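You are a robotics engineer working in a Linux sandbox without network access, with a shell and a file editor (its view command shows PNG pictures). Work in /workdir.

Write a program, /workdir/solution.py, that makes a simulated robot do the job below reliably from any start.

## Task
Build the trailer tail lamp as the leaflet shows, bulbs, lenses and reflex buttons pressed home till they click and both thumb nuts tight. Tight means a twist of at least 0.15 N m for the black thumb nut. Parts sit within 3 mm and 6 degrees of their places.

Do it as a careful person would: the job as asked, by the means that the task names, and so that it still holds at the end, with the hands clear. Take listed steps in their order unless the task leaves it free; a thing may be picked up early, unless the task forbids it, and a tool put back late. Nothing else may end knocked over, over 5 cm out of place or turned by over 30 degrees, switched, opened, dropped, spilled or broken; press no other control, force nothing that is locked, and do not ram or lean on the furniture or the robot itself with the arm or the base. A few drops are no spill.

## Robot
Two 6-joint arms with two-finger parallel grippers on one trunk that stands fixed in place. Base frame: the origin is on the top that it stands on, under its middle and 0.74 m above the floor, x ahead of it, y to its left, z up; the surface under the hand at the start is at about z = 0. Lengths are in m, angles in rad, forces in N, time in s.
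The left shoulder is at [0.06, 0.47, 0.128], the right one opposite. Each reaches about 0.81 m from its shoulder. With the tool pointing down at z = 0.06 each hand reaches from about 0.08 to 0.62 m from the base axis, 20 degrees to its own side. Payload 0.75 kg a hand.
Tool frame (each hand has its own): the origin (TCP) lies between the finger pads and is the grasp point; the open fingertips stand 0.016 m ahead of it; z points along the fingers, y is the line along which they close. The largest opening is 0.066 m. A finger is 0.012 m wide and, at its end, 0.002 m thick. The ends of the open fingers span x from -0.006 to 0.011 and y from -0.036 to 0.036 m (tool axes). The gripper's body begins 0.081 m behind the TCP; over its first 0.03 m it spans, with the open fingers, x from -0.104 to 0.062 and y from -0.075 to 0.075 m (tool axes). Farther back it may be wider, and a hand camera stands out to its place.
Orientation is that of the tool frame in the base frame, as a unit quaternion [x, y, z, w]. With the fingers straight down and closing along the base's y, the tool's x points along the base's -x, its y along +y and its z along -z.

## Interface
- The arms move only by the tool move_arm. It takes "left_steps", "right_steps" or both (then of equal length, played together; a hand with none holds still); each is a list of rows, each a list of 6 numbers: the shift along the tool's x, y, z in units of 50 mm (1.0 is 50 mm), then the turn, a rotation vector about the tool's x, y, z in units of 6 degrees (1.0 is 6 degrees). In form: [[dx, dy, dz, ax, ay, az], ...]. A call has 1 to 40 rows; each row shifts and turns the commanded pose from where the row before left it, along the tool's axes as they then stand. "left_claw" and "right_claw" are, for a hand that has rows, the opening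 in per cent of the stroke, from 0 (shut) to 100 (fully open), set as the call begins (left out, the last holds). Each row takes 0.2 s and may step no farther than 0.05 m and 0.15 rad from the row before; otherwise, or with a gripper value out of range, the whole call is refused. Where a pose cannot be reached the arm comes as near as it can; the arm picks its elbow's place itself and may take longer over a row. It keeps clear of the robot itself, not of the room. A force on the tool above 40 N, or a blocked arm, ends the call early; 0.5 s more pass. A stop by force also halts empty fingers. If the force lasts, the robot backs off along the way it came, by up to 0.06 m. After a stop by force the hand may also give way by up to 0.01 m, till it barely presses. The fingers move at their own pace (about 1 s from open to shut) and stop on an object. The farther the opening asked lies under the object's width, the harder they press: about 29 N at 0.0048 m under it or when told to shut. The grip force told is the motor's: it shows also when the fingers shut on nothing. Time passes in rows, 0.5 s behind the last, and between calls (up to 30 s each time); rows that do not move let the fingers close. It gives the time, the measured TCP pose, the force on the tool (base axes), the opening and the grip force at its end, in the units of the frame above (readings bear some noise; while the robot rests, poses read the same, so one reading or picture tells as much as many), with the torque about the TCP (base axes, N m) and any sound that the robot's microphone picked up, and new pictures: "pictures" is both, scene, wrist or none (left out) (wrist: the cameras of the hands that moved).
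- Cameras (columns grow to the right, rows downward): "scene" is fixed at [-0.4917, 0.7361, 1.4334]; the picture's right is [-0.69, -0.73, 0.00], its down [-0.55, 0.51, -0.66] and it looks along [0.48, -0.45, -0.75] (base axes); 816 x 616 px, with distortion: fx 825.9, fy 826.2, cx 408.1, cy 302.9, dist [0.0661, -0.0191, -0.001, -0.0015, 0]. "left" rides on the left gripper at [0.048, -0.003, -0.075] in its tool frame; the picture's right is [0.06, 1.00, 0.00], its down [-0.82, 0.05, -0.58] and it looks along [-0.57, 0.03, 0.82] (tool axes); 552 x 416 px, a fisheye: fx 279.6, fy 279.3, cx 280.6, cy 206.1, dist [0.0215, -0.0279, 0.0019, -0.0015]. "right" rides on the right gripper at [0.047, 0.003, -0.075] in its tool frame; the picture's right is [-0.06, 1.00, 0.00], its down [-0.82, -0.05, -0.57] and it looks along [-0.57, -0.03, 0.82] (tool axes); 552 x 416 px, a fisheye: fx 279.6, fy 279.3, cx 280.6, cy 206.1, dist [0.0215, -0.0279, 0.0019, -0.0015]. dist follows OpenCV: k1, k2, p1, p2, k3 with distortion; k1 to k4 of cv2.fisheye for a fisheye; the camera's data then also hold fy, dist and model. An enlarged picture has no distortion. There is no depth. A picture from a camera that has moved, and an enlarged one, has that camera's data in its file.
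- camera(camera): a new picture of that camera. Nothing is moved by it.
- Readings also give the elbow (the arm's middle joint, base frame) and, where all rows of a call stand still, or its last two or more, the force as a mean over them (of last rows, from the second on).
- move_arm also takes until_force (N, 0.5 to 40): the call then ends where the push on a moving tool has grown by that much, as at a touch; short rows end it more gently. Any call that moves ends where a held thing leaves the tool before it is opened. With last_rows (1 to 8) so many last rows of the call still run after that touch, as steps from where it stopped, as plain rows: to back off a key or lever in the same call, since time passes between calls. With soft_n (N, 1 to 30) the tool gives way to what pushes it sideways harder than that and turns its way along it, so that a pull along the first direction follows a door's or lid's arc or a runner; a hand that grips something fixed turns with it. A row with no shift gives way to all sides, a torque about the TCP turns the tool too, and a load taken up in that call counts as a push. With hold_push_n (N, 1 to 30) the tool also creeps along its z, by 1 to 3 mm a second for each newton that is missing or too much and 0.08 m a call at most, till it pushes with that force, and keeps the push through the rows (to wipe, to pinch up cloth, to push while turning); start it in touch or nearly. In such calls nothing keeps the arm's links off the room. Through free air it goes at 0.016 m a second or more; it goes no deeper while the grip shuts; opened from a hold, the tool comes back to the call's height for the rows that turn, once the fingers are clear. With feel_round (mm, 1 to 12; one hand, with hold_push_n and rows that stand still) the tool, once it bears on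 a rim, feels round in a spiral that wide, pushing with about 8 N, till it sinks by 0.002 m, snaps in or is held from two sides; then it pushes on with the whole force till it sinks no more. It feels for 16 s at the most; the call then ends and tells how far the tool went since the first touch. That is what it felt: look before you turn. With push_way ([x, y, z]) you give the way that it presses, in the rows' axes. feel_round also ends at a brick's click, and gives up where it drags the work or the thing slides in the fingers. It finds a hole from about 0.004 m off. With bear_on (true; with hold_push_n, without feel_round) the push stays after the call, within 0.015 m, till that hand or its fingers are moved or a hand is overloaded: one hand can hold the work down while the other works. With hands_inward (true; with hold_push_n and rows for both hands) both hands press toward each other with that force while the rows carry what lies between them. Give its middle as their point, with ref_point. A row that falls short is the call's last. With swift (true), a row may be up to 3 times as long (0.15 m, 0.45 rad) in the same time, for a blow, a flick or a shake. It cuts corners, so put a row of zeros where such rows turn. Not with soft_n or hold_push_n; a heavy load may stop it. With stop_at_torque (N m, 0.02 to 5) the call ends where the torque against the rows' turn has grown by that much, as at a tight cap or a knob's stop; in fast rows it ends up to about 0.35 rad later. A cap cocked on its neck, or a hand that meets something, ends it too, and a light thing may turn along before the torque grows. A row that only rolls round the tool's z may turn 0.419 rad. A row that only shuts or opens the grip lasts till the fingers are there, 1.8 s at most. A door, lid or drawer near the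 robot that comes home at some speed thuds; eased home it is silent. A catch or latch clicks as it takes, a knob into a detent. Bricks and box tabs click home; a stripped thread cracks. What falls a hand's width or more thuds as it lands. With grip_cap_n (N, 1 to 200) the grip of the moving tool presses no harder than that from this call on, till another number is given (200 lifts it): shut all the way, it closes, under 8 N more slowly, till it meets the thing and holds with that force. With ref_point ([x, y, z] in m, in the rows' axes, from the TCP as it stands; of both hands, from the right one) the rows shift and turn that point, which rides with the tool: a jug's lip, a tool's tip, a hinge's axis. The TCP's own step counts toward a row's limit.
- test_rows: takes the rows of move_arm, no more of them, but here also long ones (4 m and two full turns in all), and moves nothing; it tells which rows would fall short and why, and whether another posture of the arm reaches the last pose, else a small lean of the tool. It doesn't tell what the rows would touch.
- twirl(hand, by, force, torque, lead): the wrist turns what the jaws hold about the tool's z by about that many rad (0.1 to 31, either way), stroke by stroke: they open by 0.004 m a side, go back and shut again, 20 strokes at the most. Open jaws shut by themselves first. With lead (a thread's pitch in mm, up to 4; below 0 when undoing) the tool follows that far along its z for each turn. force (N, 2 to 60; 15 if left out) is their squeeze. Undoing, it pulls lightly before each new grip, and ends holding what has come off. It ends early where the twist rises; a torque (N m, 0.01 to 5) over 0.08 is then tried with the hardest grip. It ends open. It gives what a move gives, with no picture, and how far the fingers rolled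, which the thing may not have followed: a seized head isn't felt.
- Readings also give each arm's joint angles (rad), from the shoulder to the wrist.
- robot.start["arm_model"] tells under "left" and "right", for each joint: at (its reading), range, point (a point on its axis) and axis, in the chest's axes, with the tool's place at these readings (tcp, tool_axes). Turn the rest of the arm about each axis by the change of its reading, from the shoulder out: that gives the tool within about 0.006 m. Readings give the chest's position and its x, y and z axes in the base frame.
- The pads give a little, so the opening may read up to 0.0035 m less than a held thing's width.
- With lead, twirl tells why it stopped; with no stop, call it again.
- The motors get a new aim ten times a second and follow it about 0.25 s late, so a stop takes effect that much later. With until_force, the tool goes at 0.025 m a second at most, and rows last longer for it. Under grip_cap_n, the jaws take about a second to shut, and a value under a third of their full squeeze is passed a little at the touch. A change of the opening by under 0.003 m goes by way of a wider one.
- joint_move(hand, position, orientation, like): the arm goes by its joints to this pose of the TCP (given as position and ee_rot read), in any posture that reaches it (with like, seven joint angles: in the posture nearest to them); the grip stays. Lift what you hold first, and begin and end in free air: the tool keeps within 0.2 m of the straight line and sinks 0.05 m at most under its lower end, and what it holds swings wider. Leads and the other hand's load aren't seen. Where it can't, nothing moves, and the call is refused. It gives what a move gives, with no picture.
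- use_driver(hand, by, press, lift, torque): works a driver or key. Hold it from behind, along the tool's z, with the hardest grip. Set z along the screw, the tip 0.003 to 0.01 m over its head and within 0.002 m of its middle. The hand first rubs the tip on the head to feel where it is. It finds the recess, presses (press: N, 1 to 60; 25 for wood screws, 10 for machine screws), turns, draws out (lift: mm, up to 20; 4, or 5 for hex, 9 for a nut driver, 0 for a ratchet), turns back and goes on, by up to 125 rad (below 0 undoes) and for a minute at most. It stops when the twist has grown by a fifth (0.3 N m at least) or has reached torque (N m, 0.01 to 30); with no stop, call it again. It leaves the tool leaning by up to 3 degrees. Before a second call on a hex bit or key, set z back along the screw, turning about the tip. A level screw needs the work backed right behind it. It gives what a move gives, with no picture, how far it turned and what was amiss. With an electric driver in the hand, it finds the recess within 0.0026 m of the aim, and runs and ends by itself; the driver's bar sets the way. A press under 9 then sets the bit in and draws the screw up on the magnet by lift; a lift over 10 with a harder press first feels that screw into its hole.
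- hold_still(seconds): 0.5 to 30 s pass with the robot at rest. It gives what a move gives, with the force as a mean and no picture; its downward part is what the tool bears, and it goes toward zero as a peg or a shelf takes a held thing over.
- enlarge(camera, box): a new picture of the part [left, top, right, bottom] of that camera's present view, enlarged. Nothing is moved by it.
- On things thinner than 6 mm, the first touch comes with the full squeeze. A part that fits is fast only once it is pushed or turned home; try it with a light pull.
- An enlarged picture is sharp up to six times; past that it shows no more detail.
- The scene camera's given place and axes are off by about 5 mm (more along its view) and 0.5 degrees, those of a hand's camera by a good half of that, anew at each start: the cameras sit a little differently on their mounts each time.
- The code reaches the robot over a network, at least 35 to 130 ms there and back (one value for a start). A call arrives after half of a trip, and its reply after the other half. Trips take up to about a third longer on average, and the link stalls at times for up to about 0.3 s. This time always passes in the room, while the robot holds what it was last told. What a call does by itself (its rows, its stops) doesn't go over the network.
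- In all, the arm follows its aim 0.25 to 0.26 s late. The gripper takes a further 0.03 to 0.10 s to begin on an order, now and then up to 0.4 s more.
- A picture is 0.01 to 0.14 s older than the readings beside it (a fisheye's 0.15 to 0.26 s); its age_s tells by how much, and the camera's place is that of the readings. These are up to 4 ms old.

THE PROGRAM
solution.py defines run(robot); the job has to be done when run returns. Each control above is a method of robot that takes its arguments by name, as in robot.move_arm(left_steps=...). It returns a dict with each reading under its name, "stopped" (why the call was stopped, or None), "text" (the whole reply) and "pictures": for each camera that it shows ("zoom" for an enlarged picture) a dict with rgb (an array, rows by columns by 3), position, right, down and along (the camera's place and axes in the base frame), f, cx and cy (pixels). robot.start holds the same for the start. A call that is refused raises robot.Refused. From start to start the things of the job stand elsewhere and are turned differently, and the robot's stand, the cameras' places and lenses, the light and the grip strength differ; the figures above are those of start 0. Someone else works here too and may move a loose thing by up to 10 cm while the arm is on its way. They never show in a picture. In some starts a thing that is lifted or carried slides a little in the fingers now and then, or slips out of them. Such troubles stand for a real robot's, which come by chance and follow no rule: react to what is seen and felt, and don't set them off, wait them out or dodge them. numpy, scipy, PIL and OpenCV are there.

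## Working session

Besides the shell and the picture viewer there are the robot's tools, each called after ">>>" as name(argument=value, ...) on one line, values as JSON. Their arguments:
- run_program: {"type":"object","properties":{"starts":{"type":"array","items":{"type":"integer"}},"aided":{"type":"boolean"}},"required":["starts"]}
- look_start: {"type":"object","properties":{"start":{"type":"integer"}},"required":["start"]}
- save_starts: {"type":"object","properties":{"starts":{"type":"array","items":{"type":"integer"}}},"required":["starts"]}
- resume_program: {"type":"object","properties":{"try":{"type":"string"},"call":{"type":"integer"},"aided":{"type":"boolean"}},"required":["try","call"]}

Start 0 reads:
time_s: 0.0
left_position: [0.3461, 0.0761, 0.2249]
left_ee_rot: [0.001, 1.0, 0.007, -0.004]
left_wrist_force: [-0.4, 1.8, 0.4]
left_torque: [0.0, 0.03, -0.05]
left_opening: 0.066
left_grasp_force: 0.0
left_joint angles: [0.942, 0.503, 0.0, 0.859, 0.0, 1.796, 0.941]
left_elbow: [0.176, 0.3109, 0.362]
right_position: [0.35, -0.2291, 0.2281]
right_ee_rot: [-0.001, 1.0, -0.003, -0.003]
right_wrist_force: [-0.8, -0.4, -0.3]
right_torque: [0.0, -0.03, -0.02]
right_opening: 0.066
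right_grasp_force: 0.0
right_joint angles: [0.693, 0.065, 0.0, 1.492, 0.0, 1.593, 0.689]
right_elbow: [0.1209, -0.42, 0.4239]
chest position: [-0.0, 0.0001, 0.1277]
chest axes: [[1.0, 0.0, 0.0], [0.0, 1.0, 0.0], [0.0, 0.0, 1.0]]
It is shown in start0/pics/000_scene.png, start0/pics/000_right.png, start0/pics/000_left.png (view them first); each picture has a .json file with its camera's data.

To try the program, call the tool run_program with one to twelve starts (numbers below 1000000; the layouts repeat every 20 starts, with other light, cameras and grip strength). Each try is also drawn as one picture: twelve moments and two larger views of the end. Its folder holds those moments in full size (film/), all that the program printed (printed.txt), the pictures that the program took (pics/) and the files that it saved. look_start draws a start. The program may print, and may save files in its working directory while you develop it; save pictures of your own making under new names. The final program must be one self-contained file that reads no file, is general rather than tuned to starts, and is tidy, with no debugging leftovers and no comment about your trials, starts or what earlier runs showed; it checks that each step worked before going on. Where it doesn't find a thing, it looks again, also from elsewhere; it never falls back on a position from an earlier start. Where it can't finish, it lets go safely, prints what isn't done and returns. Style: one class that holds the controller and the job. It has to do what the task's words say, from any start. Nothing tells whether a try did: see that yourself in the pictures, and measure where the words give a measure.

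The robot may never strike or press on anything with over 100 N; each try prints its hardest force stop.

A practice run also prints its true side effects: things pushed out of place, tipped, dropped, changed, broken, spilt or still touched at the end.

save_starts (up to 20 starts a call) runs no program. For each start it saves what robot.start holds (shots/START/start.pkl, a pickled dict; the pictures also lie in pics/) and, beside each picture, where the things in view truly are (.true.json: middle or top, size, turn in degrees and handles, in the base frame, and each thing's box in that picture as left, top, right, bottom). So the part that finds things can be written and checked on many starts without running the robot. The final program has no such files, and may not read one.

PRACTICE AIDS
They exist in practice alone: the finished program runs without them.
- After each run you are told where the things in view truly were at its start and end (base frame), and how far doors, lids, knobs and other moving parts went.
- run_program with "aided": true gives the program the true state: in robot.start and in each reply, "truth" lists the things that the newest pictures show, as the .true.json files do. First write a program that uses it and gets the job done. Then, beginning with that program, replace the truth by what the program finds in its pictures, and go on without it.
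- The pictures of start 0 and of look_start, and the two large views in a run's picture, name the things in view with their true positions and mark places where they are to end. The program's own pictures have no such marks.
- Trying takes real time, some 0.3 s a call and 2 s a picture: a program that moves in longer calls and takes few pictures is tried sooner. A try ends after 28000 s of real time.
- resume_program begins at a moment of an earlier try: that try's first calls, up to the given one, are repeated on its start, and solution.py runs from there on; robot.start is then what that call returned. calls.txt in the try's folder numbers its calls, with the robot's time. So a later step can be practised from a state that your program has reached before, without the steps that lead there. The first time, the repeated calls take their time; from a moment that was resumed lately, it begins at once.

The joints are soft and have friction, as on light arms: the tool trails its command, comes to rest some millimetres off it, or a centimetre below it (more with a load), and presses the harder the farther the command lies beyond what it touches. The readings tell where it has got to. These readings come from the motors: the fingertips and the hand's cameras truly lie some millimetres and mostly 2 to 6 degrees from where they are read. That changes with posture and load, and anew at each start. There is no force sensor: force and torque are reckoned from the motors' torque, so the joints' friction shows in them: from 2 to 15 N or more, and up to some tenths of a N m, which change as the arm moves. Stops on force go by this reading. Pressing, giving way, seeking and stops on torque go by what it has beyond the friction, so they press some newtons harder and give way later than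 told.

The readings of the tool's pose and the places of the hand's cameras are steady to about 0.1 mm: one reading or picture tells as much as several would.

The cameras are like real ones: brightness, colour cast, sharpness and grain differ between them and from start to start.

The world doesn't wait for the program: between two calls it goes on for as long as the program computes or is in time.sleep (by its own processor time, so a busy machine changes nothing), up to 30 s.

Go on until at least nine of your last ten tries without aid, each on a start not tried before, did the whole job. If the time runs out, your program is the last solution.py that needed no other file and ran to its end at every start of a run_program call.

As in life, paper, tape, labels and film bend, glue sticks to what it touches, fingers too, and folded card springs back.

```bash
cd /workdir; ls -laR . | head -50; cat start0/pics/*.json; nproc; free -g; python3 -c "import cv2, scipy, numpy; print(cv2.__version__, scipy.__version__, numpy.__version__)"
```

```text
.:
total 16
drwxr-xr-x  4 agent agent 4096 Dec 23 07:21 .
drwxr-xr-x 22 root  root  4096 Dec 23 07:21 ..
drwxr-xr-x  2 agent agent 4096 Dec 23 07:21 pics
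drwxr-xr-x  3 agent agent 4096 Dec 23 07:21 start0

./pics:
total 8
drwxr-xr-x 2 agent agent 4096 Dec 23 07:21 .
drwxr-xr-x 4 agent agent 4096 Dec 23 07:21 ..

./start0:
total 12
drwxr-xr-x 3 agent agent 4096 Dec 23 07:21 .
drwxr-xr-x 4 agent agent 4096 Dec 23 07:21 ..
drwxr-xr-x 2 agent agent 4096 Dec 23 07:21 pics

./start0/pics:
total 1348
drwxr-xr-x 2 agent agent   4096 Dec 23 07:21 .
drwxr-xr-x 3 agent agent   4096 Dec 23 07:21 ..
-rw-r--r-- 1 agent agent    273 Jan  1  1970 000_left.json
-rw-r--r-- 1 agent agent 330497 Jan  1  1970 000_left.png
-rw-r--r-- 1 agent agent    277 Jan  1  1970 000_right.json
-rw-r--r-- 1 agent agent 308712 Jan  1  1970 000_right.png
-rw-r--r-- 1 agent agent    277 Jan  1  1970 000_scene.json
-rw-r--r-- 1 agent agent 713212 Jan  1  1970 000_scene.png
{"position": [0.2996, 0.073, 0.3001], "right": [-0.0586, 0.9982, 0.0141], "down": [0.8216, 0.0402, 0.5686], "along": [0.567, 0.0449, -0.8225], "f": 279.6, "cx": 280.6, "cy": 206.1, "fy": 279.3, "dist": [0.0215, -0.0279, 0.0019, -0.0015], "model": "fisheye", "age_s": 0.163}{"position": [0.3026, -0.226, 0.3031], "right": [0.0577, 0.9983, -0.0047], "down": [0.8202, -0.0447, 0.5703], "along": [0.5692, -0.0367, -0.8214], "f": 279.6, "cx": 280.6, "cy": 206.1, "fy": 279.3, "dist": [0.0215, -0.0279, 0.0019, -0.0015], "model": "fisheye", "age_s": 0.189}{"position": [-0.4917, 0.7361, 1.4334], "right": [-0.6858, -0.7278, 0.0], "down": [-0.546, 0.5144, -0.6612], "along": [0.4813, -0.4535, -0.7502], "f": 825.9, "cx": 408.1, "cy": 302.9, "fy": 826.2, "dist": [0.0661, -0.0191, -0.001, -0.0015, 0], "model": "radial", "age_s": 0.09}2
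               total        used        free      shared  buff/cache   available
Mem:               3           0           3           0           0           3
Swap:              0           0           0
4.12.0 1.16.1 2.3.5
```

View /workdir/start0/pics/000_scene.png

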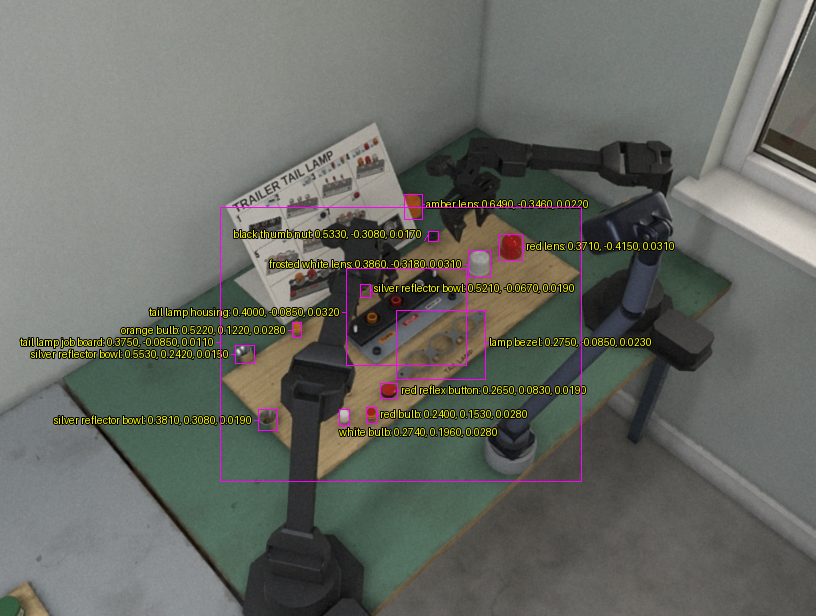

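View /workdir/start0/pics/000_right.png

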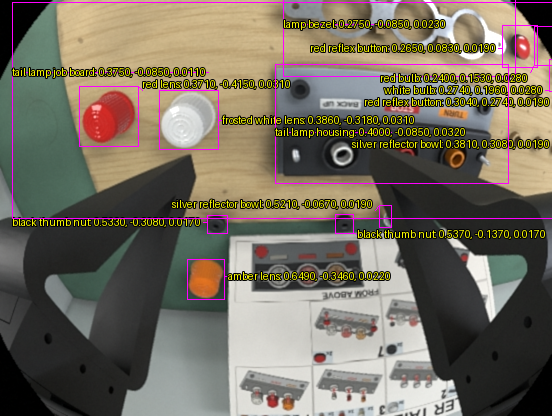

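View /workdir/start0/pics/000_left.png

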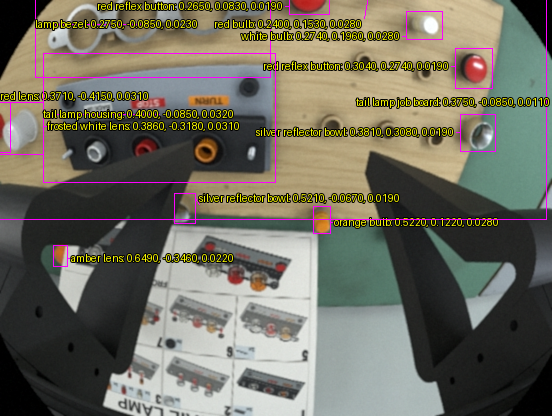

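>>> save_starts(starts=[0,1,2,3,4,5,6,7,8,9,10,11,12,13,14,15,16,17,18,19])

```text
shots/0: start.pkl, pics/000_scene.true.json, pics/000_right.true.json, pics/000_left.true.json
shots/1: start.pkl, pics/000_scene.true.json, pics/000_right.true.json, pics/000_left.true.json
shots/2: start.pkl, pics/000_scene.true.json, pics/000_right.true.json, pics/000_left.true.json
shots/3: start.pkl, pics/000_scene.true.json, pics/000_right.true.json, pics/000_left.true.json
shots/4: start.pkl, pics/000_scene.true.json, pics/000_right.true.json, pics/000_left.true.json
shots/5: start.pkl, pics/000_scene.true.json, pics/000_right.true.json, pics/000_left.true.json
shots/6: start.pkl, pics/000_scene.true.json, pics/000_right.true.json, pics/000_left.true.json
shots/7: start.pkl, pics/000_scene.true.json, pics/000_right.true.json, pics/000_left.true.json
shots/8: start.pkl, pics/000_scene.true.json, pics/000_right.true.json, pics/000_left.true.json
shots/9: start.pkl, pics/000_scene.true.json, pics/000_right.true.json, pics/000_left.true.json
shots/10: start.pkl, pics/000_scene.true.json, pics/000_right.true.json, pics/000_left.true.json
shots/11: start.pkl, pics/000_scene.true.json, pics/000_right.true.json, pics/000_left.true.json
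shots/12: start.pkl, pics/000_scene.true.json, pics/000_right.true.json, pics/000_left.true.json
shots/13: start.pkl, pics/000_scene.true.json, pics/000_right.true.json, pics/000_left.true.json
shots/14: start.pkl, pics/000_scene.true.json, pics/000_right.true.json, pics/000_left.true.json
shots/15: start.pkl, pics/000_scene.true.json, pics/000_right.true.json, pics/000_left.true.json
shots/16: start.pkl, pics/000_scene.true.json, pics/000_right.true.json, pics/000_left.true.json
shots/17: start.pkl, pics/000_scene.true.json, pics/000_right.true.json, pics/000_left.true.json
shots/18: start.pkl, pics/000_scene.true.json, pics/000_right.true.json, pics/000_left.true.json
shots/19: start.pkl, pics/000_scene.true.json, pics/000_right.true.json, pics/000_left.true.json
```

```bash
cd /workdir; ls -R shots | head -40; cat shots/0/pics/*scene*.true.json; python3 -c "
import pickle
d=pickle.load(open('shots/0/start.pkl','rb'))
for k,v in d.items():
    if k!='pictures': print(k, ':', v)
for k,v in d['pictures'].items():
    print(k,{a:(b if a!='rgb' else b.shape) for a,b in v.items()})
"
```

```text
shots:
0
1
10
11
12
13
14
15
16
17
18
19
2
3
4
5
6
7
8
9

shots/0:
pics
start.pkl

shots/0/pics:
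000_left.json
000_left.png
000_left.true.json
000_right.json
000_right.png
000_right.true.json
000_scene.json
000_scene.png
000_scene.true.json

shots/1:
pics
start.pkl
{"time_s": 0.0, "things": [{"name": "silver reflector bowl", "centre": [0.381, 0.308, 0.019], "size": [0.036, 0.036, 0.02], "yaw": -125.0, "tilt": 0, "foot_top_z": [0.009, 0.029], "box": [258, 409, 277, 430]}, {"name": "silver reflector bowl", "centre": [0.521, -0.067, 0.019], "size": [0.036, 0.036, 0.02], "yaw": 47.0, "tilt": 0, "foot_top_z": [0.009, 0.029], "box": [360, 284, 370, 297]}, {"name": "silver reflector bowl", "centre": [0.553, 0.242, 0.015], "size": [0.036, 0.036, 0.02], "yaw": 81.0, "tilt": 19, "foot_top_z": [-0.001, 0.031], "box": [235, 345, 254, 363]}, {"name": "lamp bezel", "centre": [0.275, -0.085, 0.023], "size": [0.266, 0.06, 0.004], "yaw": -90.0, "tilt": 0, "foot_top_z": [0.021, 0.025], "box": [396, 310, 485, 379]}, {"name": "orange bulb", "centre": [0.522, 0.122, 0.028], "size": [0.019, 0.019, 0.037], "yaw": 124.0, "tilt": 0, "foot_top_z": [0.009, 0.046], "box": [292, 322, 301, 337]}, {"name": "amber lens", "centre": [0.649, -0.346, 0.022], "size": [0.054, 0.054, 0.043], "yaw": 99.0, "tilt": 0, "foot_top_z": [0.0, 0.043], "box": [404, 194, 422, 219]}, {"name": "red bulb", "centre": [0.24, 0.153, 0.028], "size": [0.019, 0.019, 0.037], "yaw": 104.0, "tilt": 0, "foot_top_z": [0.009, 0.046], "box": [366, 407, 376, 423]}, {"name": "red lens", "centre": [0.371, -0.415, 0.031], "size": [0.054, 0.054, 0.043], "yaw": 117.0, "tilt": 0, "foot_top_z": [0.009, 0.052], "box": [499, 234, 522, 260]}, {"name": "white bulb", "centre": [0.274, 0.196, 0.028], "size": [0.019, 0.019, 0.037], "yaw": -52.0, "tilt": 0, "foot_top_z": [0.009, 0.046], "box": [339, 409, 349, 425]}, {"name": "frosted white lens",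 "centre": [0.386, -0.318, 0.031], "size": [0.054, 0.054, 0.043], "yaw": 91.0, "tilt": 0, "foot_top_z": [0.009, 0.052], "box": [468, 250, 490, 277]}, {"name": "black thumb nut", "centre": [0.537, -0.137, 0.017], "size": [0.025, 0.025, 0.016], "yaw": -7.0, "tilt": 0, "foot_top_z": [0.009, 0.025]}, {"name": "red reflex button", "centre": [0.265, 0.083, 0.019], "size": [0.034, 0.034, 0.019], "yaw": -86.0, "tilt": 0, "foot_top_z": [0.009, 0.028], "box": [380, 383, 397, 398]}, {"name": "black thumb nut", "centre": [0.533, -0.308, 0.017], "size": [0.025, 0.025, 0.016], "yaw": 116.0, "tilt": 0, "foot_top_z": [0.009, 0.025], "box": [428, 231, 438, 241]}, {"name": "red reflex button", "centre": [0.304, 0.274, 0.019], "size": [0.034, 0.034, 0.019], "yaw": -81.0, "tilt": 0, "foot_top_z": [0.009, 0.028]}, {"name": "tail lamp housing", "centre": [0.4, -0.085, 0.032], "size": [0.28, 0.124, 0.046], "yaw": -90.0, "tilt": 0, "foot_top_z": [0.009, 0.055], "box": [346, 268, 466, 365]}, {"name": "tail lamp job board", "centre": [0.375, -0.085, 0.011], "size": [0.8, 0.33, 0.021], "yaw": -90.0, "tilt": 0, "foot_top_z": [0.0, 0.021], "box": [220, 207, 581, 481]}]}stopped : None
text : time_s: 0.0
left_position: [0.3461, 0.0761, 0.2249]
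left_ee_rot: [0.001, 1.0, 0.007, -0.004]
left_wrist_force: [-0.4, 1.8, 0.4]
left_torque: [0.0, 0.03, -0.05]
left_opening: 0.066
left_grasp_force: 0.0
left_joint angles: [0.942, 0.503, 0.0, 0.859, 0.0, 1.796, 0.941]
left_elbow: [0.176, 0.3109, 0.362]
right_position: [0.35, -0.2291, 0.2281]
right_ee_rot: [-0.001, 1.0, -0.003, -0.003]
right_wrist_force: [-0.8, -0.4, -0.3]
right_torque: [0.0, -0.03, -0.02]
right_opening: 0.066
right_grasp_force: 0.0
right_joint angles: [0.693, 0.065, 0.0, 1.492, 0.0, 1.593, 0.689]
right_elbow: [0.1209, -0.42, 0.4239]
chest position: [-0.0, 0.0001, 0.1277]
chest axes: [[1.0, 0.0, 0.0], [0.0, 1.0, 0.0], [0.0, 0.0, 1.0]]
time_s : 0.0
left_position : [0.3461, 0.0761, 0.2249]
left_ee_rot : [0.001, 1.0, 0.007, -0.004]
left_wrist_force : [-0.4, 1.8, 0.4]
left_torque : [0.0, 0.03, -0.05]
left_opening : 0.066
left_grasp_force : 0.0
left_joint angles : [0.942, 0.503, 0.0, 0.859, 0.0, 1.796, 0.941]
left_elbow : [0.176, 0.3109, 0.362]
right_position : [0.35, -0.2291, 0.2281]
right_ee_rot : [-0.001, 1.0, -0.003, -0.003]
right_wrist_force : [-0.8, -0.4, -0.3]
right_torque : [0.0, -0.03, -0.02]
right_opening : 0.066
right_grasp_force : 0.0
right_joint angles : [0.693, 0.065, 0.0, 1.492, 0.0, 1.593, 0.689]
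right_elbow : [0.1209, -0.42, 0.4239]
chest position : [-0.0, 0.0001, 0.1277]
chest axes : [[1.0, 0.0, 0.0], [0.0, 1.0, 0.0], [0.0, 0.0, 1.0]]
arm_model : {'left': {'at': [0.94265, 0.50231, 0.0, 0.8594, 0.0, 1.79612, 0.94056], 'range': [[-3.05433, 3.05433], [-1.81514, 1.22173], [0.0, 0.0], [0.03491, 3.10669], [-3.05433, 3.05433], [-1.8326, 2.19911], [-3.05433, 3.05433]], 'point': [[0.06, 0.47, -0.048], [0.06, 0.47, 0.0], [0.06, 0.47, 0.0], [0.1756, 0.3109, 0.2343], [0.2905, 0.1526, 0.2758], [0.348, 0.0735, 0.2966], [0.347, 0.0749, 0.1918]], 'axis': [[0.0, 0.0, -1.0], [0.8091, 0.5877, 0.0], [0.0, 0.0, 0.0], [0.8091, 0.5877, 0.0], [-0.5749, 0.7915, -0.2075], [0.8091, 0.5877, 0.0001], [0.0095, -0.0132, 0.9999]], 'slides': [False, False, False, False, False, False, False], 'tcp': [0.3462, 0.0761, 0.0969], 'tool_axes': [[-1.0, 0.0012, 0.0087], [0.0013, 0.9999, 0.0132], [-0.0087, 0.0132, -0.9999]]}, 'right': {'at': [0.69307, 0.06423, 0.0, 1.49243, 0.00052, 1.59331, 0.69028], 'range': [[-3.05433, 3.05433], [-1.81514, 1.22173], [0.0, 0.0], [0.03491, 3.10669], [-3.05433, 3.05433], [-1.8326, 2.19911], [-3.05433, 3.05433]], 'point': [[0.06, -0.47, -0.048], [0.06, -0.47, 0.0], [0.06, -0.47, 0.0], [0.1205, -0.4197, 0.2956], [0.2744, -0.292, 0.2984], [0.3513, -0.2281, 0.2999], [0.3506, -0.2286, 0.1951]], 'axis': [[0.0, 0.0, 1.0], [-0.6389, 0.7693, 0.0], [0.0, 0.0, 0.0], [-0.6389, 0.7693, 0.0], [0.7693, 0.6388, 0.0142], [-0.6389, 0.7693, 0.0006], [-0.0068, -0.0048, -1.0]], 'slides': [False, False, False, False, False, False, False], 'tcp': [0.35, -0.2291, 0.1001], 'tool_axes': [[-1.0, -0.002, 0.006], [-0.002, 1.0, -0.0048], [-0.006, -0.0048, -1.0]]}}
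scene {'position': array([-0.4917,  0.7361,  1.4334]), 'right': array([-0.6858, -0.7278,  0.    ]), 'down': array([-0.546 ,  0.5144, -0.6612]), 'along': array([ 0.4813, -0.4535, -0.7502]), 'f': 825.9, 'cx': 408.1, 'cy': 302.9, 'fy': 826.2, 'dist': array([ 0.0661, -0.0191, -0.001 , -0.0015,  0.    ]), 'model': 'radial', 'age_s': 0.09, 'rgb': (616, 816, 3)}
right {'position': array([ 0.3026, -0.226 ,  0.3031]), 'right': array([ 0.0577,  0.9983, -0.0047]), 'down': array([ 0.8202, -0.0447,  0.5703]), 'along': array([ 0.5692, -0.0367, -0.8214]), 'f': 279.6, 'cx': 280.6, 'cy': 206.1, 'fy': 279.3, 'dist': array([ 0.0215, -0.0279,  0.0019, -0.0015]), 'model': 'fisheye', 'age_s': 0.189, 'rgb': (416, 552, 3)}
left {'position': array([0.2996, 0.073 , 0.3001]), 'right': array([-0.0586,  0.9982,  0.0141]), 'down': array([0.8216, 0.0402, 0.5686]), 'along': array([ 0.567 ,  0.0449, -0.8225]), 'f': 279.6, 'cx': 280.6, 'cy': 206.1, 'fy': 279.3, 'dist': array([ 0.0215, -0.0279,  0.0019, -0.0015]), 'model': 'fisheye', 'age_s': 0.163, 'rgb': (416, 552, 3)}
```

```bash
cd /workdir; cat > solution.py <<'EOF'
def run(robot):
    r = robot.enlarge(camera="scene", box=[220, 115, 420, 265])
    r = robot.enlarge(camera="scene", box=[260, 200, 420, 320])
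    r = robot.enlarge(camera="right", box=[220, 225, 400, 325])
    r = robot.enlarge(camera="right", box=[220, 290, 450, 416])
    r = robot.enlarge(camera="left", box=[140, 215, 330, 310])
    r = robot.enlarge(camera="left", box=[100, 280, 330, 416])
    r = robot.enlarge(camera="left", box=[40, 50, 290, 190])
    print(r["text"])
    print({k:v for k,v in r["pictures"]["zoom"].items() if k!="rgb"}, r["pictures"]["zoom"]["rgb"].shape)
EOF
python3 - <<'EOF'
import cv2, numpy as np
ims=[cv2.imread(f'/workdir/shots/{i}/pics/000_scene.png') for i in range(20)]
for k in range(0,20,6):
    t=[im for im in ims[k:k+6]]
    while len(t)<6: t.append(np.zeros_like(ims[0]))
    cv2.imwrite(f'/workdir/pics/m{k}.jpg', np.vstack([np.hstack(t[:3]),np.hstack(t[3:])]))
EOF
```

```text
(no output)
```

>>> run_program(starts=[0])

```text
start 0: the program ran to its end; ended at 1 s after 7 calls; force stops 0; side effects: none; picture: runs/002_start0/film.png
truly, at the start (base frame, m): silver reflector bowl middle [0.381, 0.308, 0.019], turned -125.0 degrees; silver reflector bowl middle [0.521, -0.067, 0.019], turned 47.0 degrees; silver reflector bowl middle [0.553, 0.242, 0.015], turned 81.0 degrees; lamp bezel middle [0.275, -0.085, 0.023], turned -90.0 degrees; orange bulb middle [0.522, 0.122, 0.028], turned 124.0 degrees; amber lens middle [0.649, -0.346, 0.022], turned 99.0 degrees; red bulb middle [0.24, 0.153, 0.028], turned 104.0 degrees; red lens middle [0.371, -0.415, 0.031], turned 117.0 degrees; white bulb middle [0.274, 0.196, 0.028], turned -52.0 degrees; frosted white lens middle [0.386, -0.318, 0.031], turned 91.0 degrees; black thumb nut middle [0.537, -0.137, 0.017], turned -7.0 degrees; red reflex button middle [0.265, 0.083, 0.019], turned -86.0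 degrees; black thumb nut middle [0.533, -0.308, 0.017], turned 116.0 degrees; red reflex button middle [0.304, 0.274, 0.019], turned -81.0 degrees; tail lamp housing middle [0.4, -0.085, 0.032], turned -90.0 degrees; tail lamp job board middle [0.375, -0.085, 0.011], turned -90.0 degrees
truly, at the end (base frame, m): silver reflector bowl middle [0.381, 0.308, 0.019], turned -125.0 degrees; silver reflector bowl middle [0.521, -0.067, 0.019], turned 47.0 degrees; silver reflector bowl middle [0.553, 0.242, 0.015], turned 81.0 degrees; lamp bezel middle [0.275, -0.085, 0.023], turned -90.0 degrees; orange bulb middle [0.522, 0.122, 0.028], turned 124.0 degrees; amber lens middle [0.649, -0.346, 0.022], turned 99.0 degrees; red bulb middle [0.24, 0.153, 0.028], turned 104.0 degrees; red lens middle [0.371, -0.415, 0.031], turned 117.0 degrees; white bulb middle [0.274, 0.196, 0.028], turned -52.0 degrees; frosted white lens middle [0.386, -0.318, 0.031], turned 91.0 degrees; black thumb nut middle [0.537, -0.137, 0.017], turned -7.0 degrees; red reflex button middle [0.265, 0.083, 0.019], turned -86.0 degrees; black thumb nut middle [0.533, -0.308, 0.017], turned 116.0 degrees; red reflex button middle [0.304, 0.274, 0.019], turned -81.0 degrees; tail lamp housing middle [0.4, -0.085, 0.032], turned -90.0 degrees; tail lamp job board middle [0.375, -0.085, 0.011], turned -90.0 degrees
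1.36 times; it has an f, cx and cy of its own
{'position': array([0.2997, 0.0731, 0.2999]), 'right': array([-0.0587,  0.9982,  0.0154]), 'down': array([0.8205, 0.0394, 0.5702]), 'along': array([ 0.5686,  0.0461, -0.8213]), 'f': 380.7, 'cx': 537.6, 'cy': 461.4, 'age_s': 0.18} (552, 552, 3)
```

View /workdir/pics/m0.jpg

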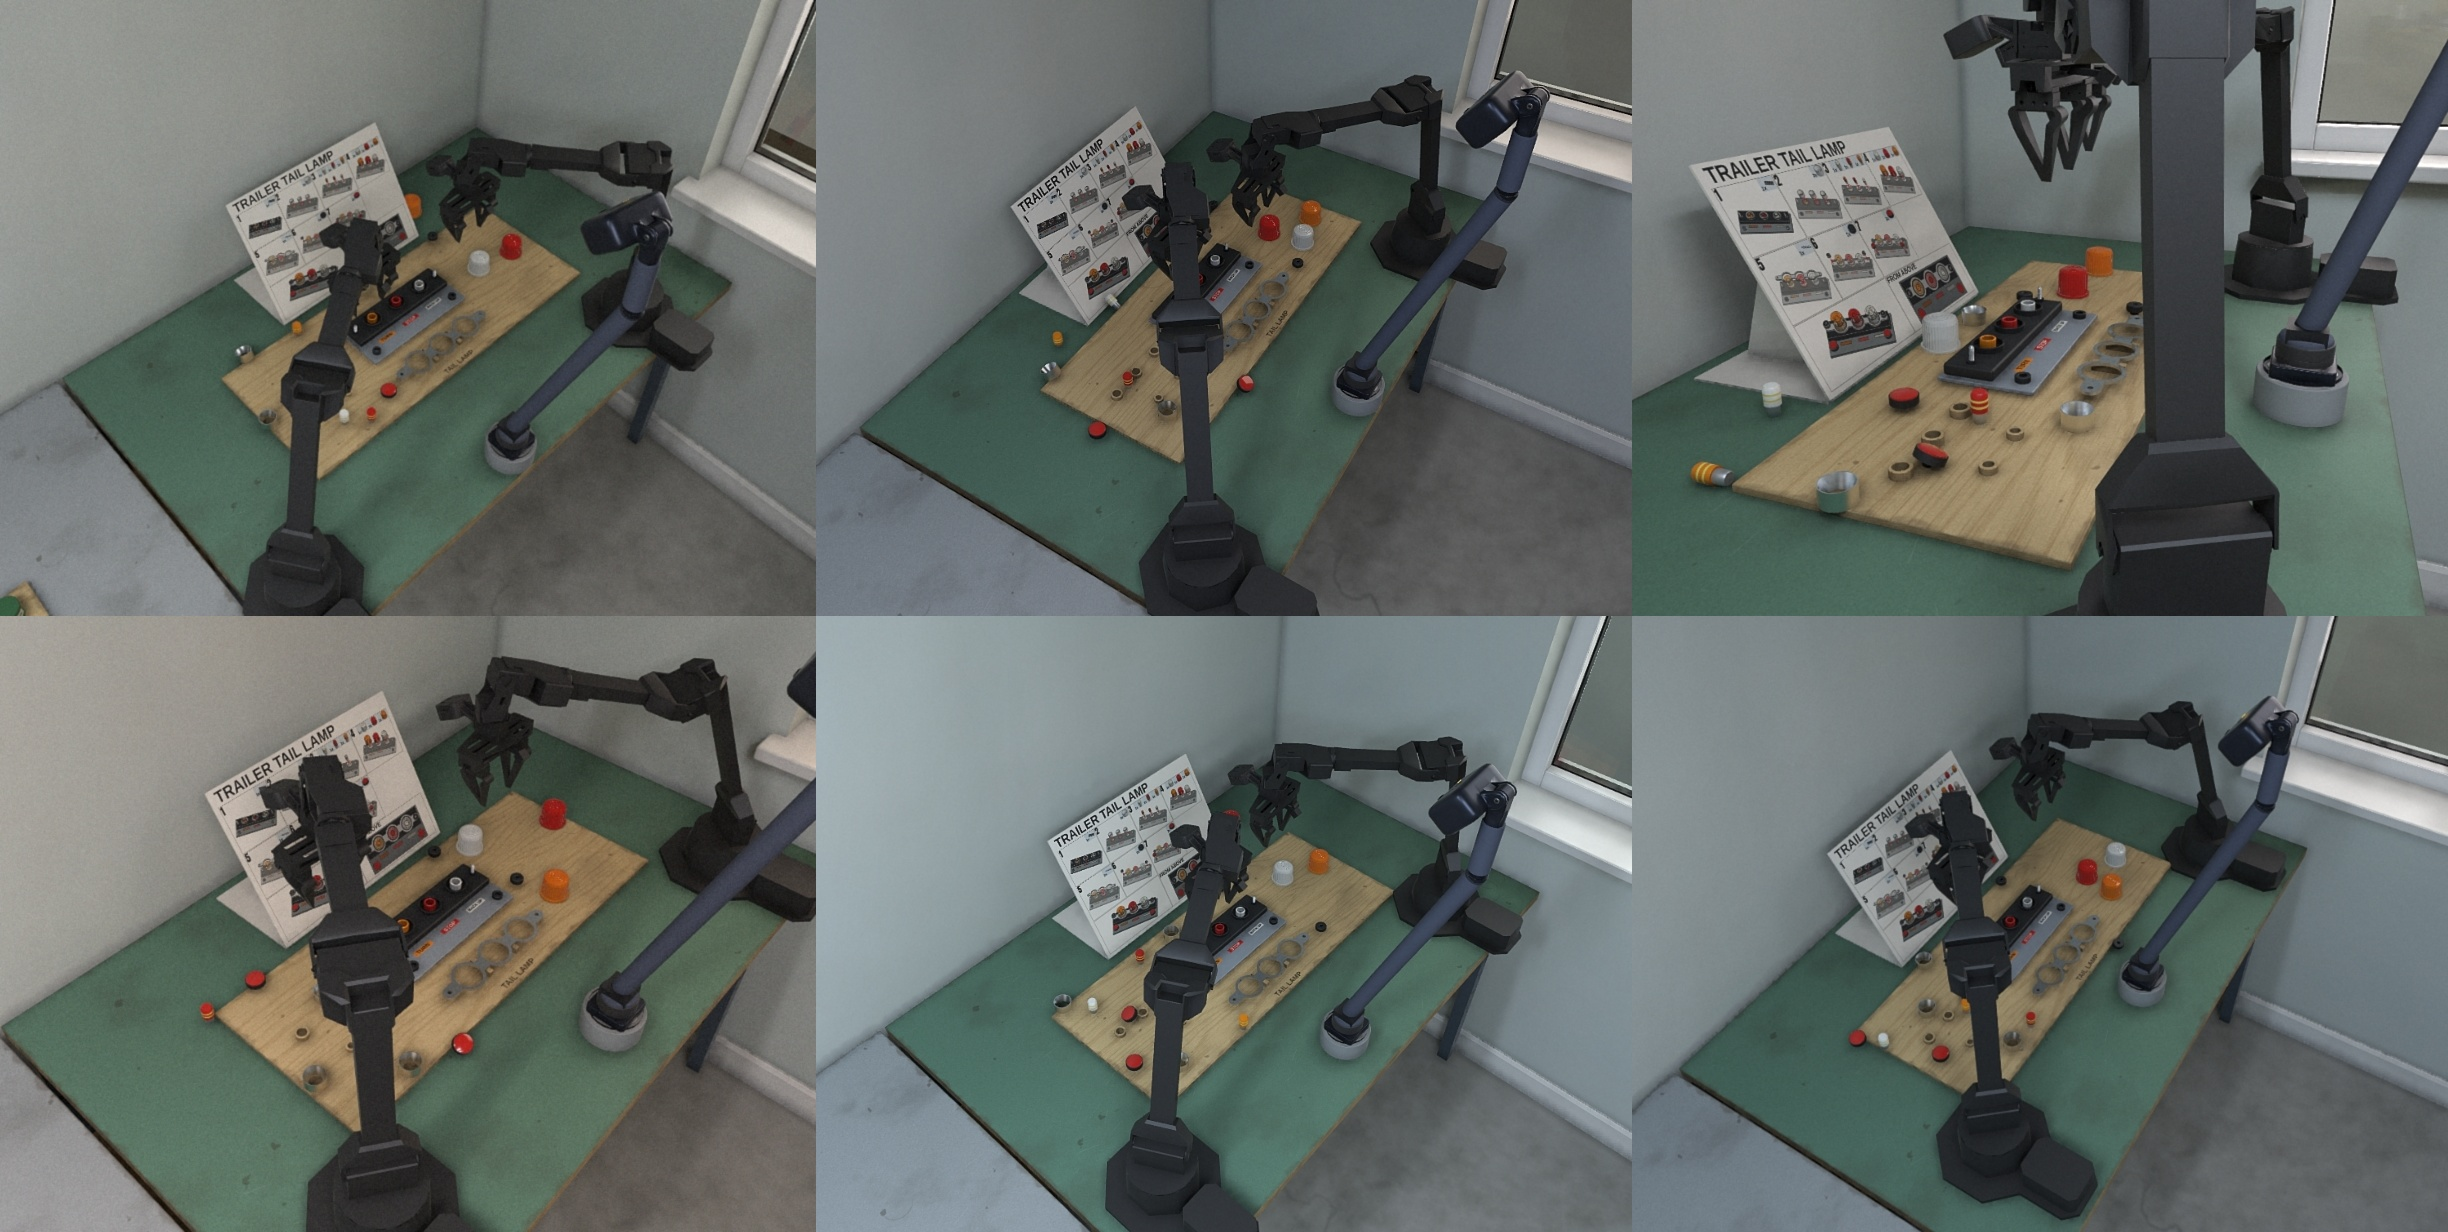

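```bash
cd /workdir; ls -R runs | head -60; cat runs/002_start0/calls.txt; python3 - <<'EOF'
import json
for i in range(20):
    d=json.load(open(f'/workdir/shots/{i}/pics/000_scene.true.json'))
    c=json.load(open(f'/workdir/shots/{i}/pics/000_scene.json'))
    print(i, 'cam', c['position'], c['f'])
    for t in sorted(d['things'],key=lambda t:t['name']):
        print('    ',t['name'][:18].ljust(18), t['centre'], t['yaw'], 'tilt',t['tilt'], t['foot_top_z']) if (t['tilt']>0 or 'housing' in t['name'] or 'bezel' in t['name']) else None
EOF
```

```text
runs:
002_start0

runs/002_start0:
calls.txt
film
film.png
pics
printed.txt
solution.py

runs/002_start0/film:
00_0s.png
01_0s.png
02_0s.png
03_0s.png
04_0s.png
05_0s.png
06_1s.png
07_1s.png
08_1s.png
09_1s.png
10_1s.png
11_1s.png

runs/002_start0/pics:
000_left.json
000_left.png
000_right.json
000_right.png
000_scene.json
000_scene.png
001_zoom.json
001_zoom.png
002_zoom.json
002_zoom.png
003_zoom.json
003_zoom.png
004_zoom.json
004_zoom.png
005_zoom.json
005_zoom.png
006_zoom.json
006_zoom.png
007_zoom.json
007_zoom.png
1 0.1 s enlarge
2 0.2 s enlarge
3 0.3 s enlarge
4 0.5 s enlarge
5 0.6 s enlarge
6 0.7 s enlarge
7 0.8 s enlarge
0 cam [-0.4917, 0.7361, 1.4334] 825.9
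     lamp bezel         [0.275, -0.085, 0.023] -90.0 tilt 0 [0.021, 0.025]
     silver reflector b [0.553, 0.242, 0.015] 81.0 tilt 19 [-0.001, 0.031]
     tail lamp housing  [0.4, -0.085, 0.032] -90.0 tilt 0 [0.009, 0.055]
1 cam [-0.3, 1.0026, 1.2941] 825.9
     black thumb nut    [0.55, -0.351, 0.009] 126.0 tilt 16 [-0.003, 0.022]
     lamp bezel         [0.275, -0.085, 0.023] -90.0 tilt 0 [0.021, 0.025]
     red reflex button  [0.2, 0.095, 0.01] 120.0 tilt 29 [-0.009, 0.03]
     silver reflector b [0.547, 0.272, 0.017] -133.0 tilt 28 [-0.004, 0.038]
     tail lamp housing  [0.4, -0.085, 0.032] -90.0 tilt 0 [0.009, 0.055]
     white bulb         [0.558, 0.05, 0.016] -102.0 tilt 52 [-0.005, 0.037]
2 cam [0.0203, 0.85, 0.4057] 753.2
     lamp bezel         [0.225, -0.035, 0.023] -90.0 tilt 0 [0.021, 0.025]
     orange bulb        [0.516, 0.359, 0.009] 90.0 tilt 90 [-0.002, 0.021]
     red reflex button  [0.331, 0.277, 0.019] -160.0 tilt 29 [0.0, 0.039]
     tail lamp housing  [0.35, -0.035, 0.032] -90.0 tilt 0 [0.009, 0.055]
3 cam [-0.3046, 0.8196, 1.0834] 825.9
     lamp bezel         [0.225, 0.015, 0.023] -90.0 tilt 0 [0.021, 0.025]
     red reflex button  [0.15, 0.193, 0.01] 15.0 tilt 29 [-0.009, 0.03]
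     tail lamp housing  [0.35, 0.015, 0.032] -90.0 tilt 0 [0.009, 0.055]
4 cam [-0.457, 0.9187, 1.4048] 825.9
     lamp bezel         [0.225, -0.035, 0.023] -90.0 tilt 0 [0.021, 0.025]
     red reflex button  [0.365, 0.258, 0.019] -158.0 tilt 29 [0.0, 0.039]
     tail lamp housing  [0.35, -0.035, 0.032] -90.0 tilt 0 [0.009, 0.055]
5 cam [-0.3986, 1.0634, 1.4004] 825.9
     black thumb nut    [0.098, -0.078, 0.009] 38.0 tilt 12 [-0.002, 0.021]
     lamp bezel         [0.175, 0.015, 0.023] -90.0 tilt 0 [0.021, 0.025]
     red reflex button  [0.423, 0.424, 0.01] -79.0 tilt 9 [-0.003, 0.023]
     tail lamp housing  [0.3, 0.015, 0.032] -90.0 tilt 0 [0.009, 0.055]
6 cam [-0.2149, -0.4827, 0.8145] 712.7
     lamp bezel         [0.175, 0.015, 0.023] -90.0 tilt 0 [0.021, 0.025]
     silver reflector b [0.295, 0.428, 0.015] 7.0 tilt 19 [-0.001, 0.031]
     tail lamp housing  [0.3, 0.015, 0.032] -90.0 tilt 0 [0.009, 0.055]
7 cam [-0.3721, 0.7764, 0.8448] 825.9
     black thumb nut    [0.202, -0.121, 0.012] -16.0 tilt 61 [-0.004, 0.028]
     lamp bezel         [0.275, -0.085, 0.023] -90.0 tilt 0 [0.021, 0.025]
     silver reflector b [0.55, 0.188, 0.016] 9.0 tilt 22 [-0.001, 0.033]
     tail lamp housing  [0.4, -0.085, 0.032] -90.0 tilt 0 [0.009, 0.055]
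8 cam [-0.1703, -0.6552, 1.2577] 730.4
     lamp bezel         [0.225, -0.035, 0.023] -90.0 tilt 0 [0.021, 0.025]
     red reflex button  [0.375, 0.289, 0.019] -81.0 tilt 29 [0.0, 0.039]
     tail lamp housing  [0.35, -0.035, 0.032] -90.0 tilt 0 [0.009, 0.055]
9 cam [0.0266, -0.59, 0.8725] 649.4
     lamp bezel         [0.225, 0.015, 0.023] -90.0 tilt 0 [0.021, 0.025]
     orange bulb        [0.507, -0.072, 0.016] 54.0 tilt 55 [-0.005, 0.038]
     red lens           [0.397, -0.394, 0.029] 91.0 tilt 17 [0.0, 0.057]
     tail lamp housing  [0.35, 0.015, 0.032] -90.0 tilt 0 [0.009, 0.055]
10 cam [-0.2149, 0.5589, 0.6429] 806.7
     black thumb nut    [0.552, -0.347, 0.009] 116.0 tilt 12 [-0.002, 0.021]
     lamp bezel         [0.275, -0.085, 0.023] -90.0 tilt 0 [0.021, 0.025]
     red lens           [0.489, -0.5, 0.027] 32.0 tilt 14 [-0.002, 0.057]
     silver reflector b [0.549, 0.284, 0.016] -177.0 tilt 23 [-0.001, 0.033]
     tail lamp housing  [0.4, -0.085, 0.032] -90.0 tilt 0 [0.009, 0.055]
11 cam [-0.1147, 0.5481, 1.2433] 825.9
     lamp bezel         [0.275, -0.085, 0.023] -90.0 tilt 0 [0.021, 0.025]
     red reflex button  [0.379, 0.327, 0.01] -85.0 tilt 7 [-0.002, 0.022]
     red reflex button  [0.429, 0.167, 0.019] 101.0 tilt 29 [0.0, 0.039]
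     silver reflector b [0.546, 0.218, 0.017] -138.0 tilt 30 [-0.004, 0.039]
     tail lamp housing  [0.4, -0.085, 0.032] -90.0 tilt 0 [0.009, 0.055]
12 cam [-0.3013, 0.5852, 1.19] 825.9
     lamp bezel         [0.275, -0.085, 0.023] -90.0 tilt 0 [0.021, 0.025]
     silver reflector b [0.427, 0.325, 0.016] 143.0 tilt 22 [-0.003, 0.035]
     silver reflector b [0.203, -0.024, 0.017] 64.0 tilt 28 [-0.003, 0.037]
     tail lamp housing  [0.4, -0.085, 0.032] -90.0 tilt 0 [0.009, 0.055]
13 cam [0.0049, -0.0548, 1.0914] 496.9
     lamp bezel         [0.175, 0.015, 0.023] -90.0 tilt 0 [0.021, 0.025]
     red lens           [0.454, -0.3, 0.028] 141.0 tilt 15 [-0.003, 0.058]
     red reflex button  [0.236, 0.425, 0.01] -128.0 tilt 29 [-0.009, 0.03]
     tail lamp housing  [0.3, 0.015, 0.032] -90.0 tilt 0 [0.009, 0.055]
14 cam [-0.5554, 0.9342, 1.32] 825.9
     black thumb nut    [0.554, -0.277, 0.012] -92.0 tilt 90 [-0.005, 0.03]
     lamp bezel         [0.275, -0.035, 0.023] -90.0 tilt 0 [0.021, 0.025]
     orange bulb        [0.569, 0.252, 0.01] -82.0 tilt 90 [-0.003, 0.022]
     red lens           [0.414, -0.449, 0.028] -69.0 tilt 15 [-0.002, 0.057]
     tail lamp housing  [0.4, -0.035, 0.032] -90.0 tilt 0 [0.009, 0.055]
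15 cam [-0.5528, 0.883, 1.4515] 825.9
     lamp bezel         [0.225, -0.035, 0.023] -90.0 tilt 0 [0.021, 0.025]
     tail lamp housing  [0.35, -0.035, 0.032] -90.0 tilt 0 [0.009, 0.055]
16 cam [-0.2777, -0.476, 0.8801] 825.9
     amber lens         [0.454, -0.363, 0.028] 112.0 tilt 15 [-0.002, 0.057]
     lamp bezel         [0.175, 0.015, 0.023] -90.0 tilt 0 [0.021, 0.025]
     tail lamp housing  [0.3, 0.015, 0.032] -90.0 tilt 0 [0.009, 0.055]
17 cam [-0.6397, 0.9204, 1.3184] 825.9
     lamp bezel         [0.175, -0.035, 0.023] -90.0 tilt 0 [0.021, 0.025]
     red reflex button  [0.228, 0.216, 0.019] 166.0 tilt 29 [0.001, 0.037]
     tail lamp housing  [0.3, -0.035, 0.032] -90.0 tilt 0 [0.009, 0.055]
18 cam [-0.4327, 0.6789, 0.952] 825.9
     lamp bezel         [0.275, -0.085, 0.023] -90.0 tilt 0 [0.021, 0.025]
     red lens           [0.545, -0.497, 0.026] 152.0 tilt 11 [-0.002, 0.054]
     red reflex button  [0.554, 0.3, 0.01] 163.0 tilt 29 [-0.009, 0.03]
     tail lamp housing  [0.4, -0.085, 0.032] -90.0 tilt 0 [0.009, 0.055]
19 cam [-0.0236, -0.5783, 0.9087] 675.3
     lamp bezel         [0.225, -0.035, 0.023] -90.0 tilt 0 [0.021, 0.025]
     red lens           [0.382, -0.45, 0.027] -164.0 tilt 14 [-0.002, 0.056]
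     red reflex button  [0.146, -0.014, 0.01] -175.0 tilt 7 [-0.002, 0.022]
     silver reflector b [0.5, 0.219, 0.016] 153.0 tilt 22 [-0.003, 0.034]
     tail lamp housing  [0.35, -0.035, 0.032] -90.0 tilt 0 [0.009, 0.055]
```

```bash
cd /workdir; python3 - <<'EOF'
import cv2, numpy as np
ims=[cv2.imread(f'runs/002_start0/pics/00{i}_zoom.png') for i in range(1,8)]
print([i.shape for i in ims])
EOF
```

```text
[(612, 816, 3), (612, 816, 3), (552, 552, 3), (552, 552, 3), (552, 552, 3), (552, 552, 3), (552, 552, 3)]
```

View /workdir/runs/002_start0/pics/001_zoom.png

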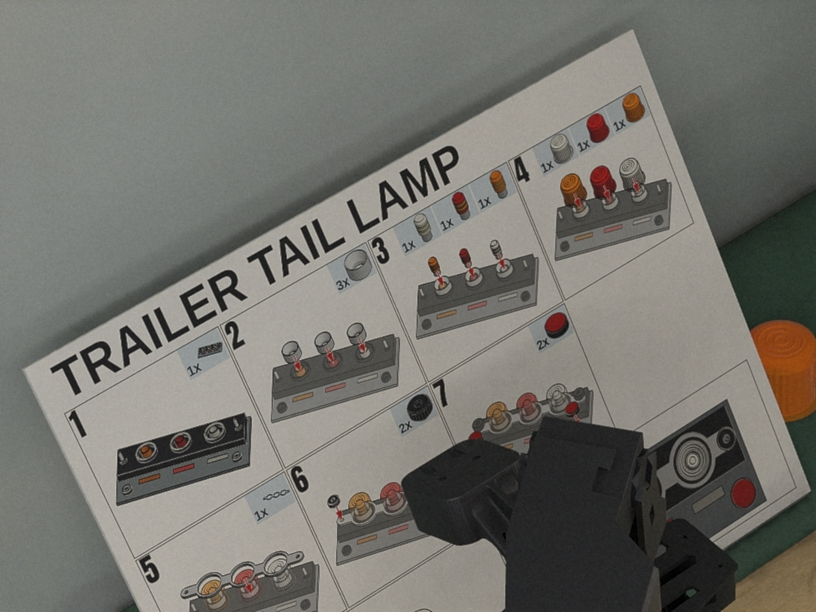

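View /workdir/runs/002_start0/pics/007_zoom.png

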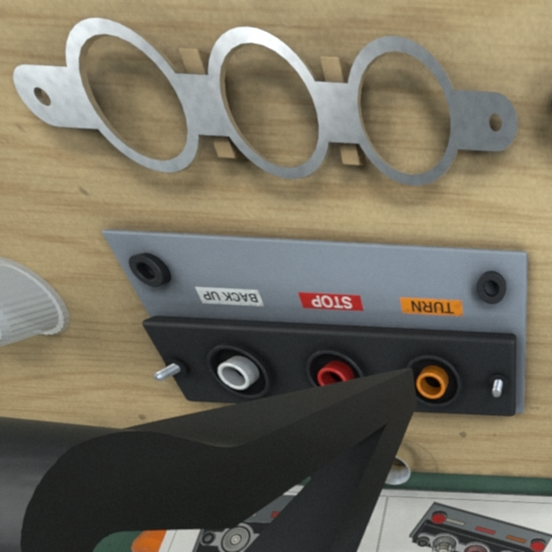

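```bash
cd /workdir; cat > lib0.py <<'EOF'
import numpy as np, pickle
from scipy.spatial.transform import Rotation as Rot
DOWN = np.diag([-1.0, 1.0, -1.0])
def down(yaw=0, pitch=0, roll=0):
    return Rot.from_euler('z', yaw, degrees=True).as_matrix() @ Rot.from_euler('y', pitch, degrees=True).as_matrix() @ Rot.from_euler('x', roll, degrees=True).as_matrix() @ DOWN
class B:
    def __init__(s, robot):
        s.robot = robot; s.r = robot.start
        s.cmd = {h: s.pose(h) for h in ('left','right')}
    def pose(s, h):
        return np.array(s.r[h+'_position']), Rot.from_quat(s.r[h+'_ee_rot']).as_matrix()
    def rows(s, h, p, R, step=0.04, n=None):
        p0, R0 = s.cmd[h]
        p = np.array(p, float)
        rv = Rot.from_matrix(R0.T @ R).as_rotvec()
        n = n or max(1, int(np.ceil(max(np.linalg.norm(p-p0)/step, np.linalg.norm(rv)/0.14))))
        rows = []; Rc = R0
        for i in range(n):
            rows.append([float(v) for v in list(Rc.T @ (p-p0)/n/0.05) + list(np.degrees(rv/n)/6)])
            Rc = Rc @ Rot.from_rotvec(rv/n).as_matrix()
        return rows
    def go(s, h, p, R, claw=None, step=0.04, pictures='none', still=0, n=None, **kw):
        rows = s.rows(h, p, R, step, n) + [[0]*6]*still
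        kw[h+'_steps'] = rows
        if claw is not None: kw[h+'_claw'] = claw
        s.r = s.robot.move_arm(pictures=pictures, **kw)
        s.cmd[h] = (np.array(p, float), R)
        s.show(h)
        return s.r
    def show(s, h):
        q, Q = s.pose(h); p, R = s.cmd[h]
        print('t%.1f'%s.r['time_s'], h, 'cmd', np.round(p,4), 'err', np.round((q-p)*1000,1), np.round(np.degrees(Rot.from_matrix(Q@R.T).as_rotvec()),1), 'F', s.r[h+'_wrist_force'], 'o', s.r[h+'_opening'], s.r[h+'_grasp_force'], s.r['stopped'] or '')
EOF
cat lib0.py > solution.py; cat >> solution.py <<'EOF'
def run(robot):
    b = B(robot)
    b.go('right', [0.30,-0.40,0.22], down())
    print(b.r['text']); print(b.r.keys())
    b.go('left', [0.40,-0.085,0.25], down(0,-25), pictures='both')
    print(b.r['text'])
    b.go('left', [0.40,-0.085,0.25], down(0,-25))
    b.go('left', [0.40,-0.085,0.25], down(0,-25))
    for box in ([150,120,290,260],[280,120,420,260],[150,240,290,380],[280,240,420,380]):
        robot.enlarge(camera='left', box=box)
    b.go('left', [0.40,-0.085,0.15], down(0,0), pictures='wrist')
    b.go('left', [0.40,-0.085,0.10], down(0,0), pictures='wrist')
    robot.enlarge(camera='left', box=[200,40,360,200])
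    b.go('left', [0.40,0.0,0.10], down(0,0), pictures='wrist')
    robot.enlarge(camera='left', box=[200,40,360,200])
    b.go('left', [0.40,0.0,0.10], down(0,0), claw=0, still=6, pictures='wrist')
    robot.enlarge(camera='left', box=[200,80,360,240])
    for i in range(6):
        b.go('left', [0.40,0.001*(i+1),0.10], down(0,0))
    for i in range(6):
        b.go('left', [0.40,0.006-0.001*(i+1),0.10], down(0,0))
    for i in range(6):
        b.go('left', [0.40,0.0,0.10+0.002*(i+1)], down(0,0))
    for i in range(6):
        b.go('left', [0.40,0.0,0.112-0.002*(i+1)], down(0,0))
    for i in range(6):
        b.go('left', [0.40+0.002*(i+1),0.0,0.10], down(0,0))
    for i in range(6):
        b.go('left', [0.412-0.002*(i+1),0.0,0.10], down(0,0))
    pickle.dump({k:v for k,v in b.r.items()}, open('r.pkl','wb'))
EOF
```

```text
(no output)
```

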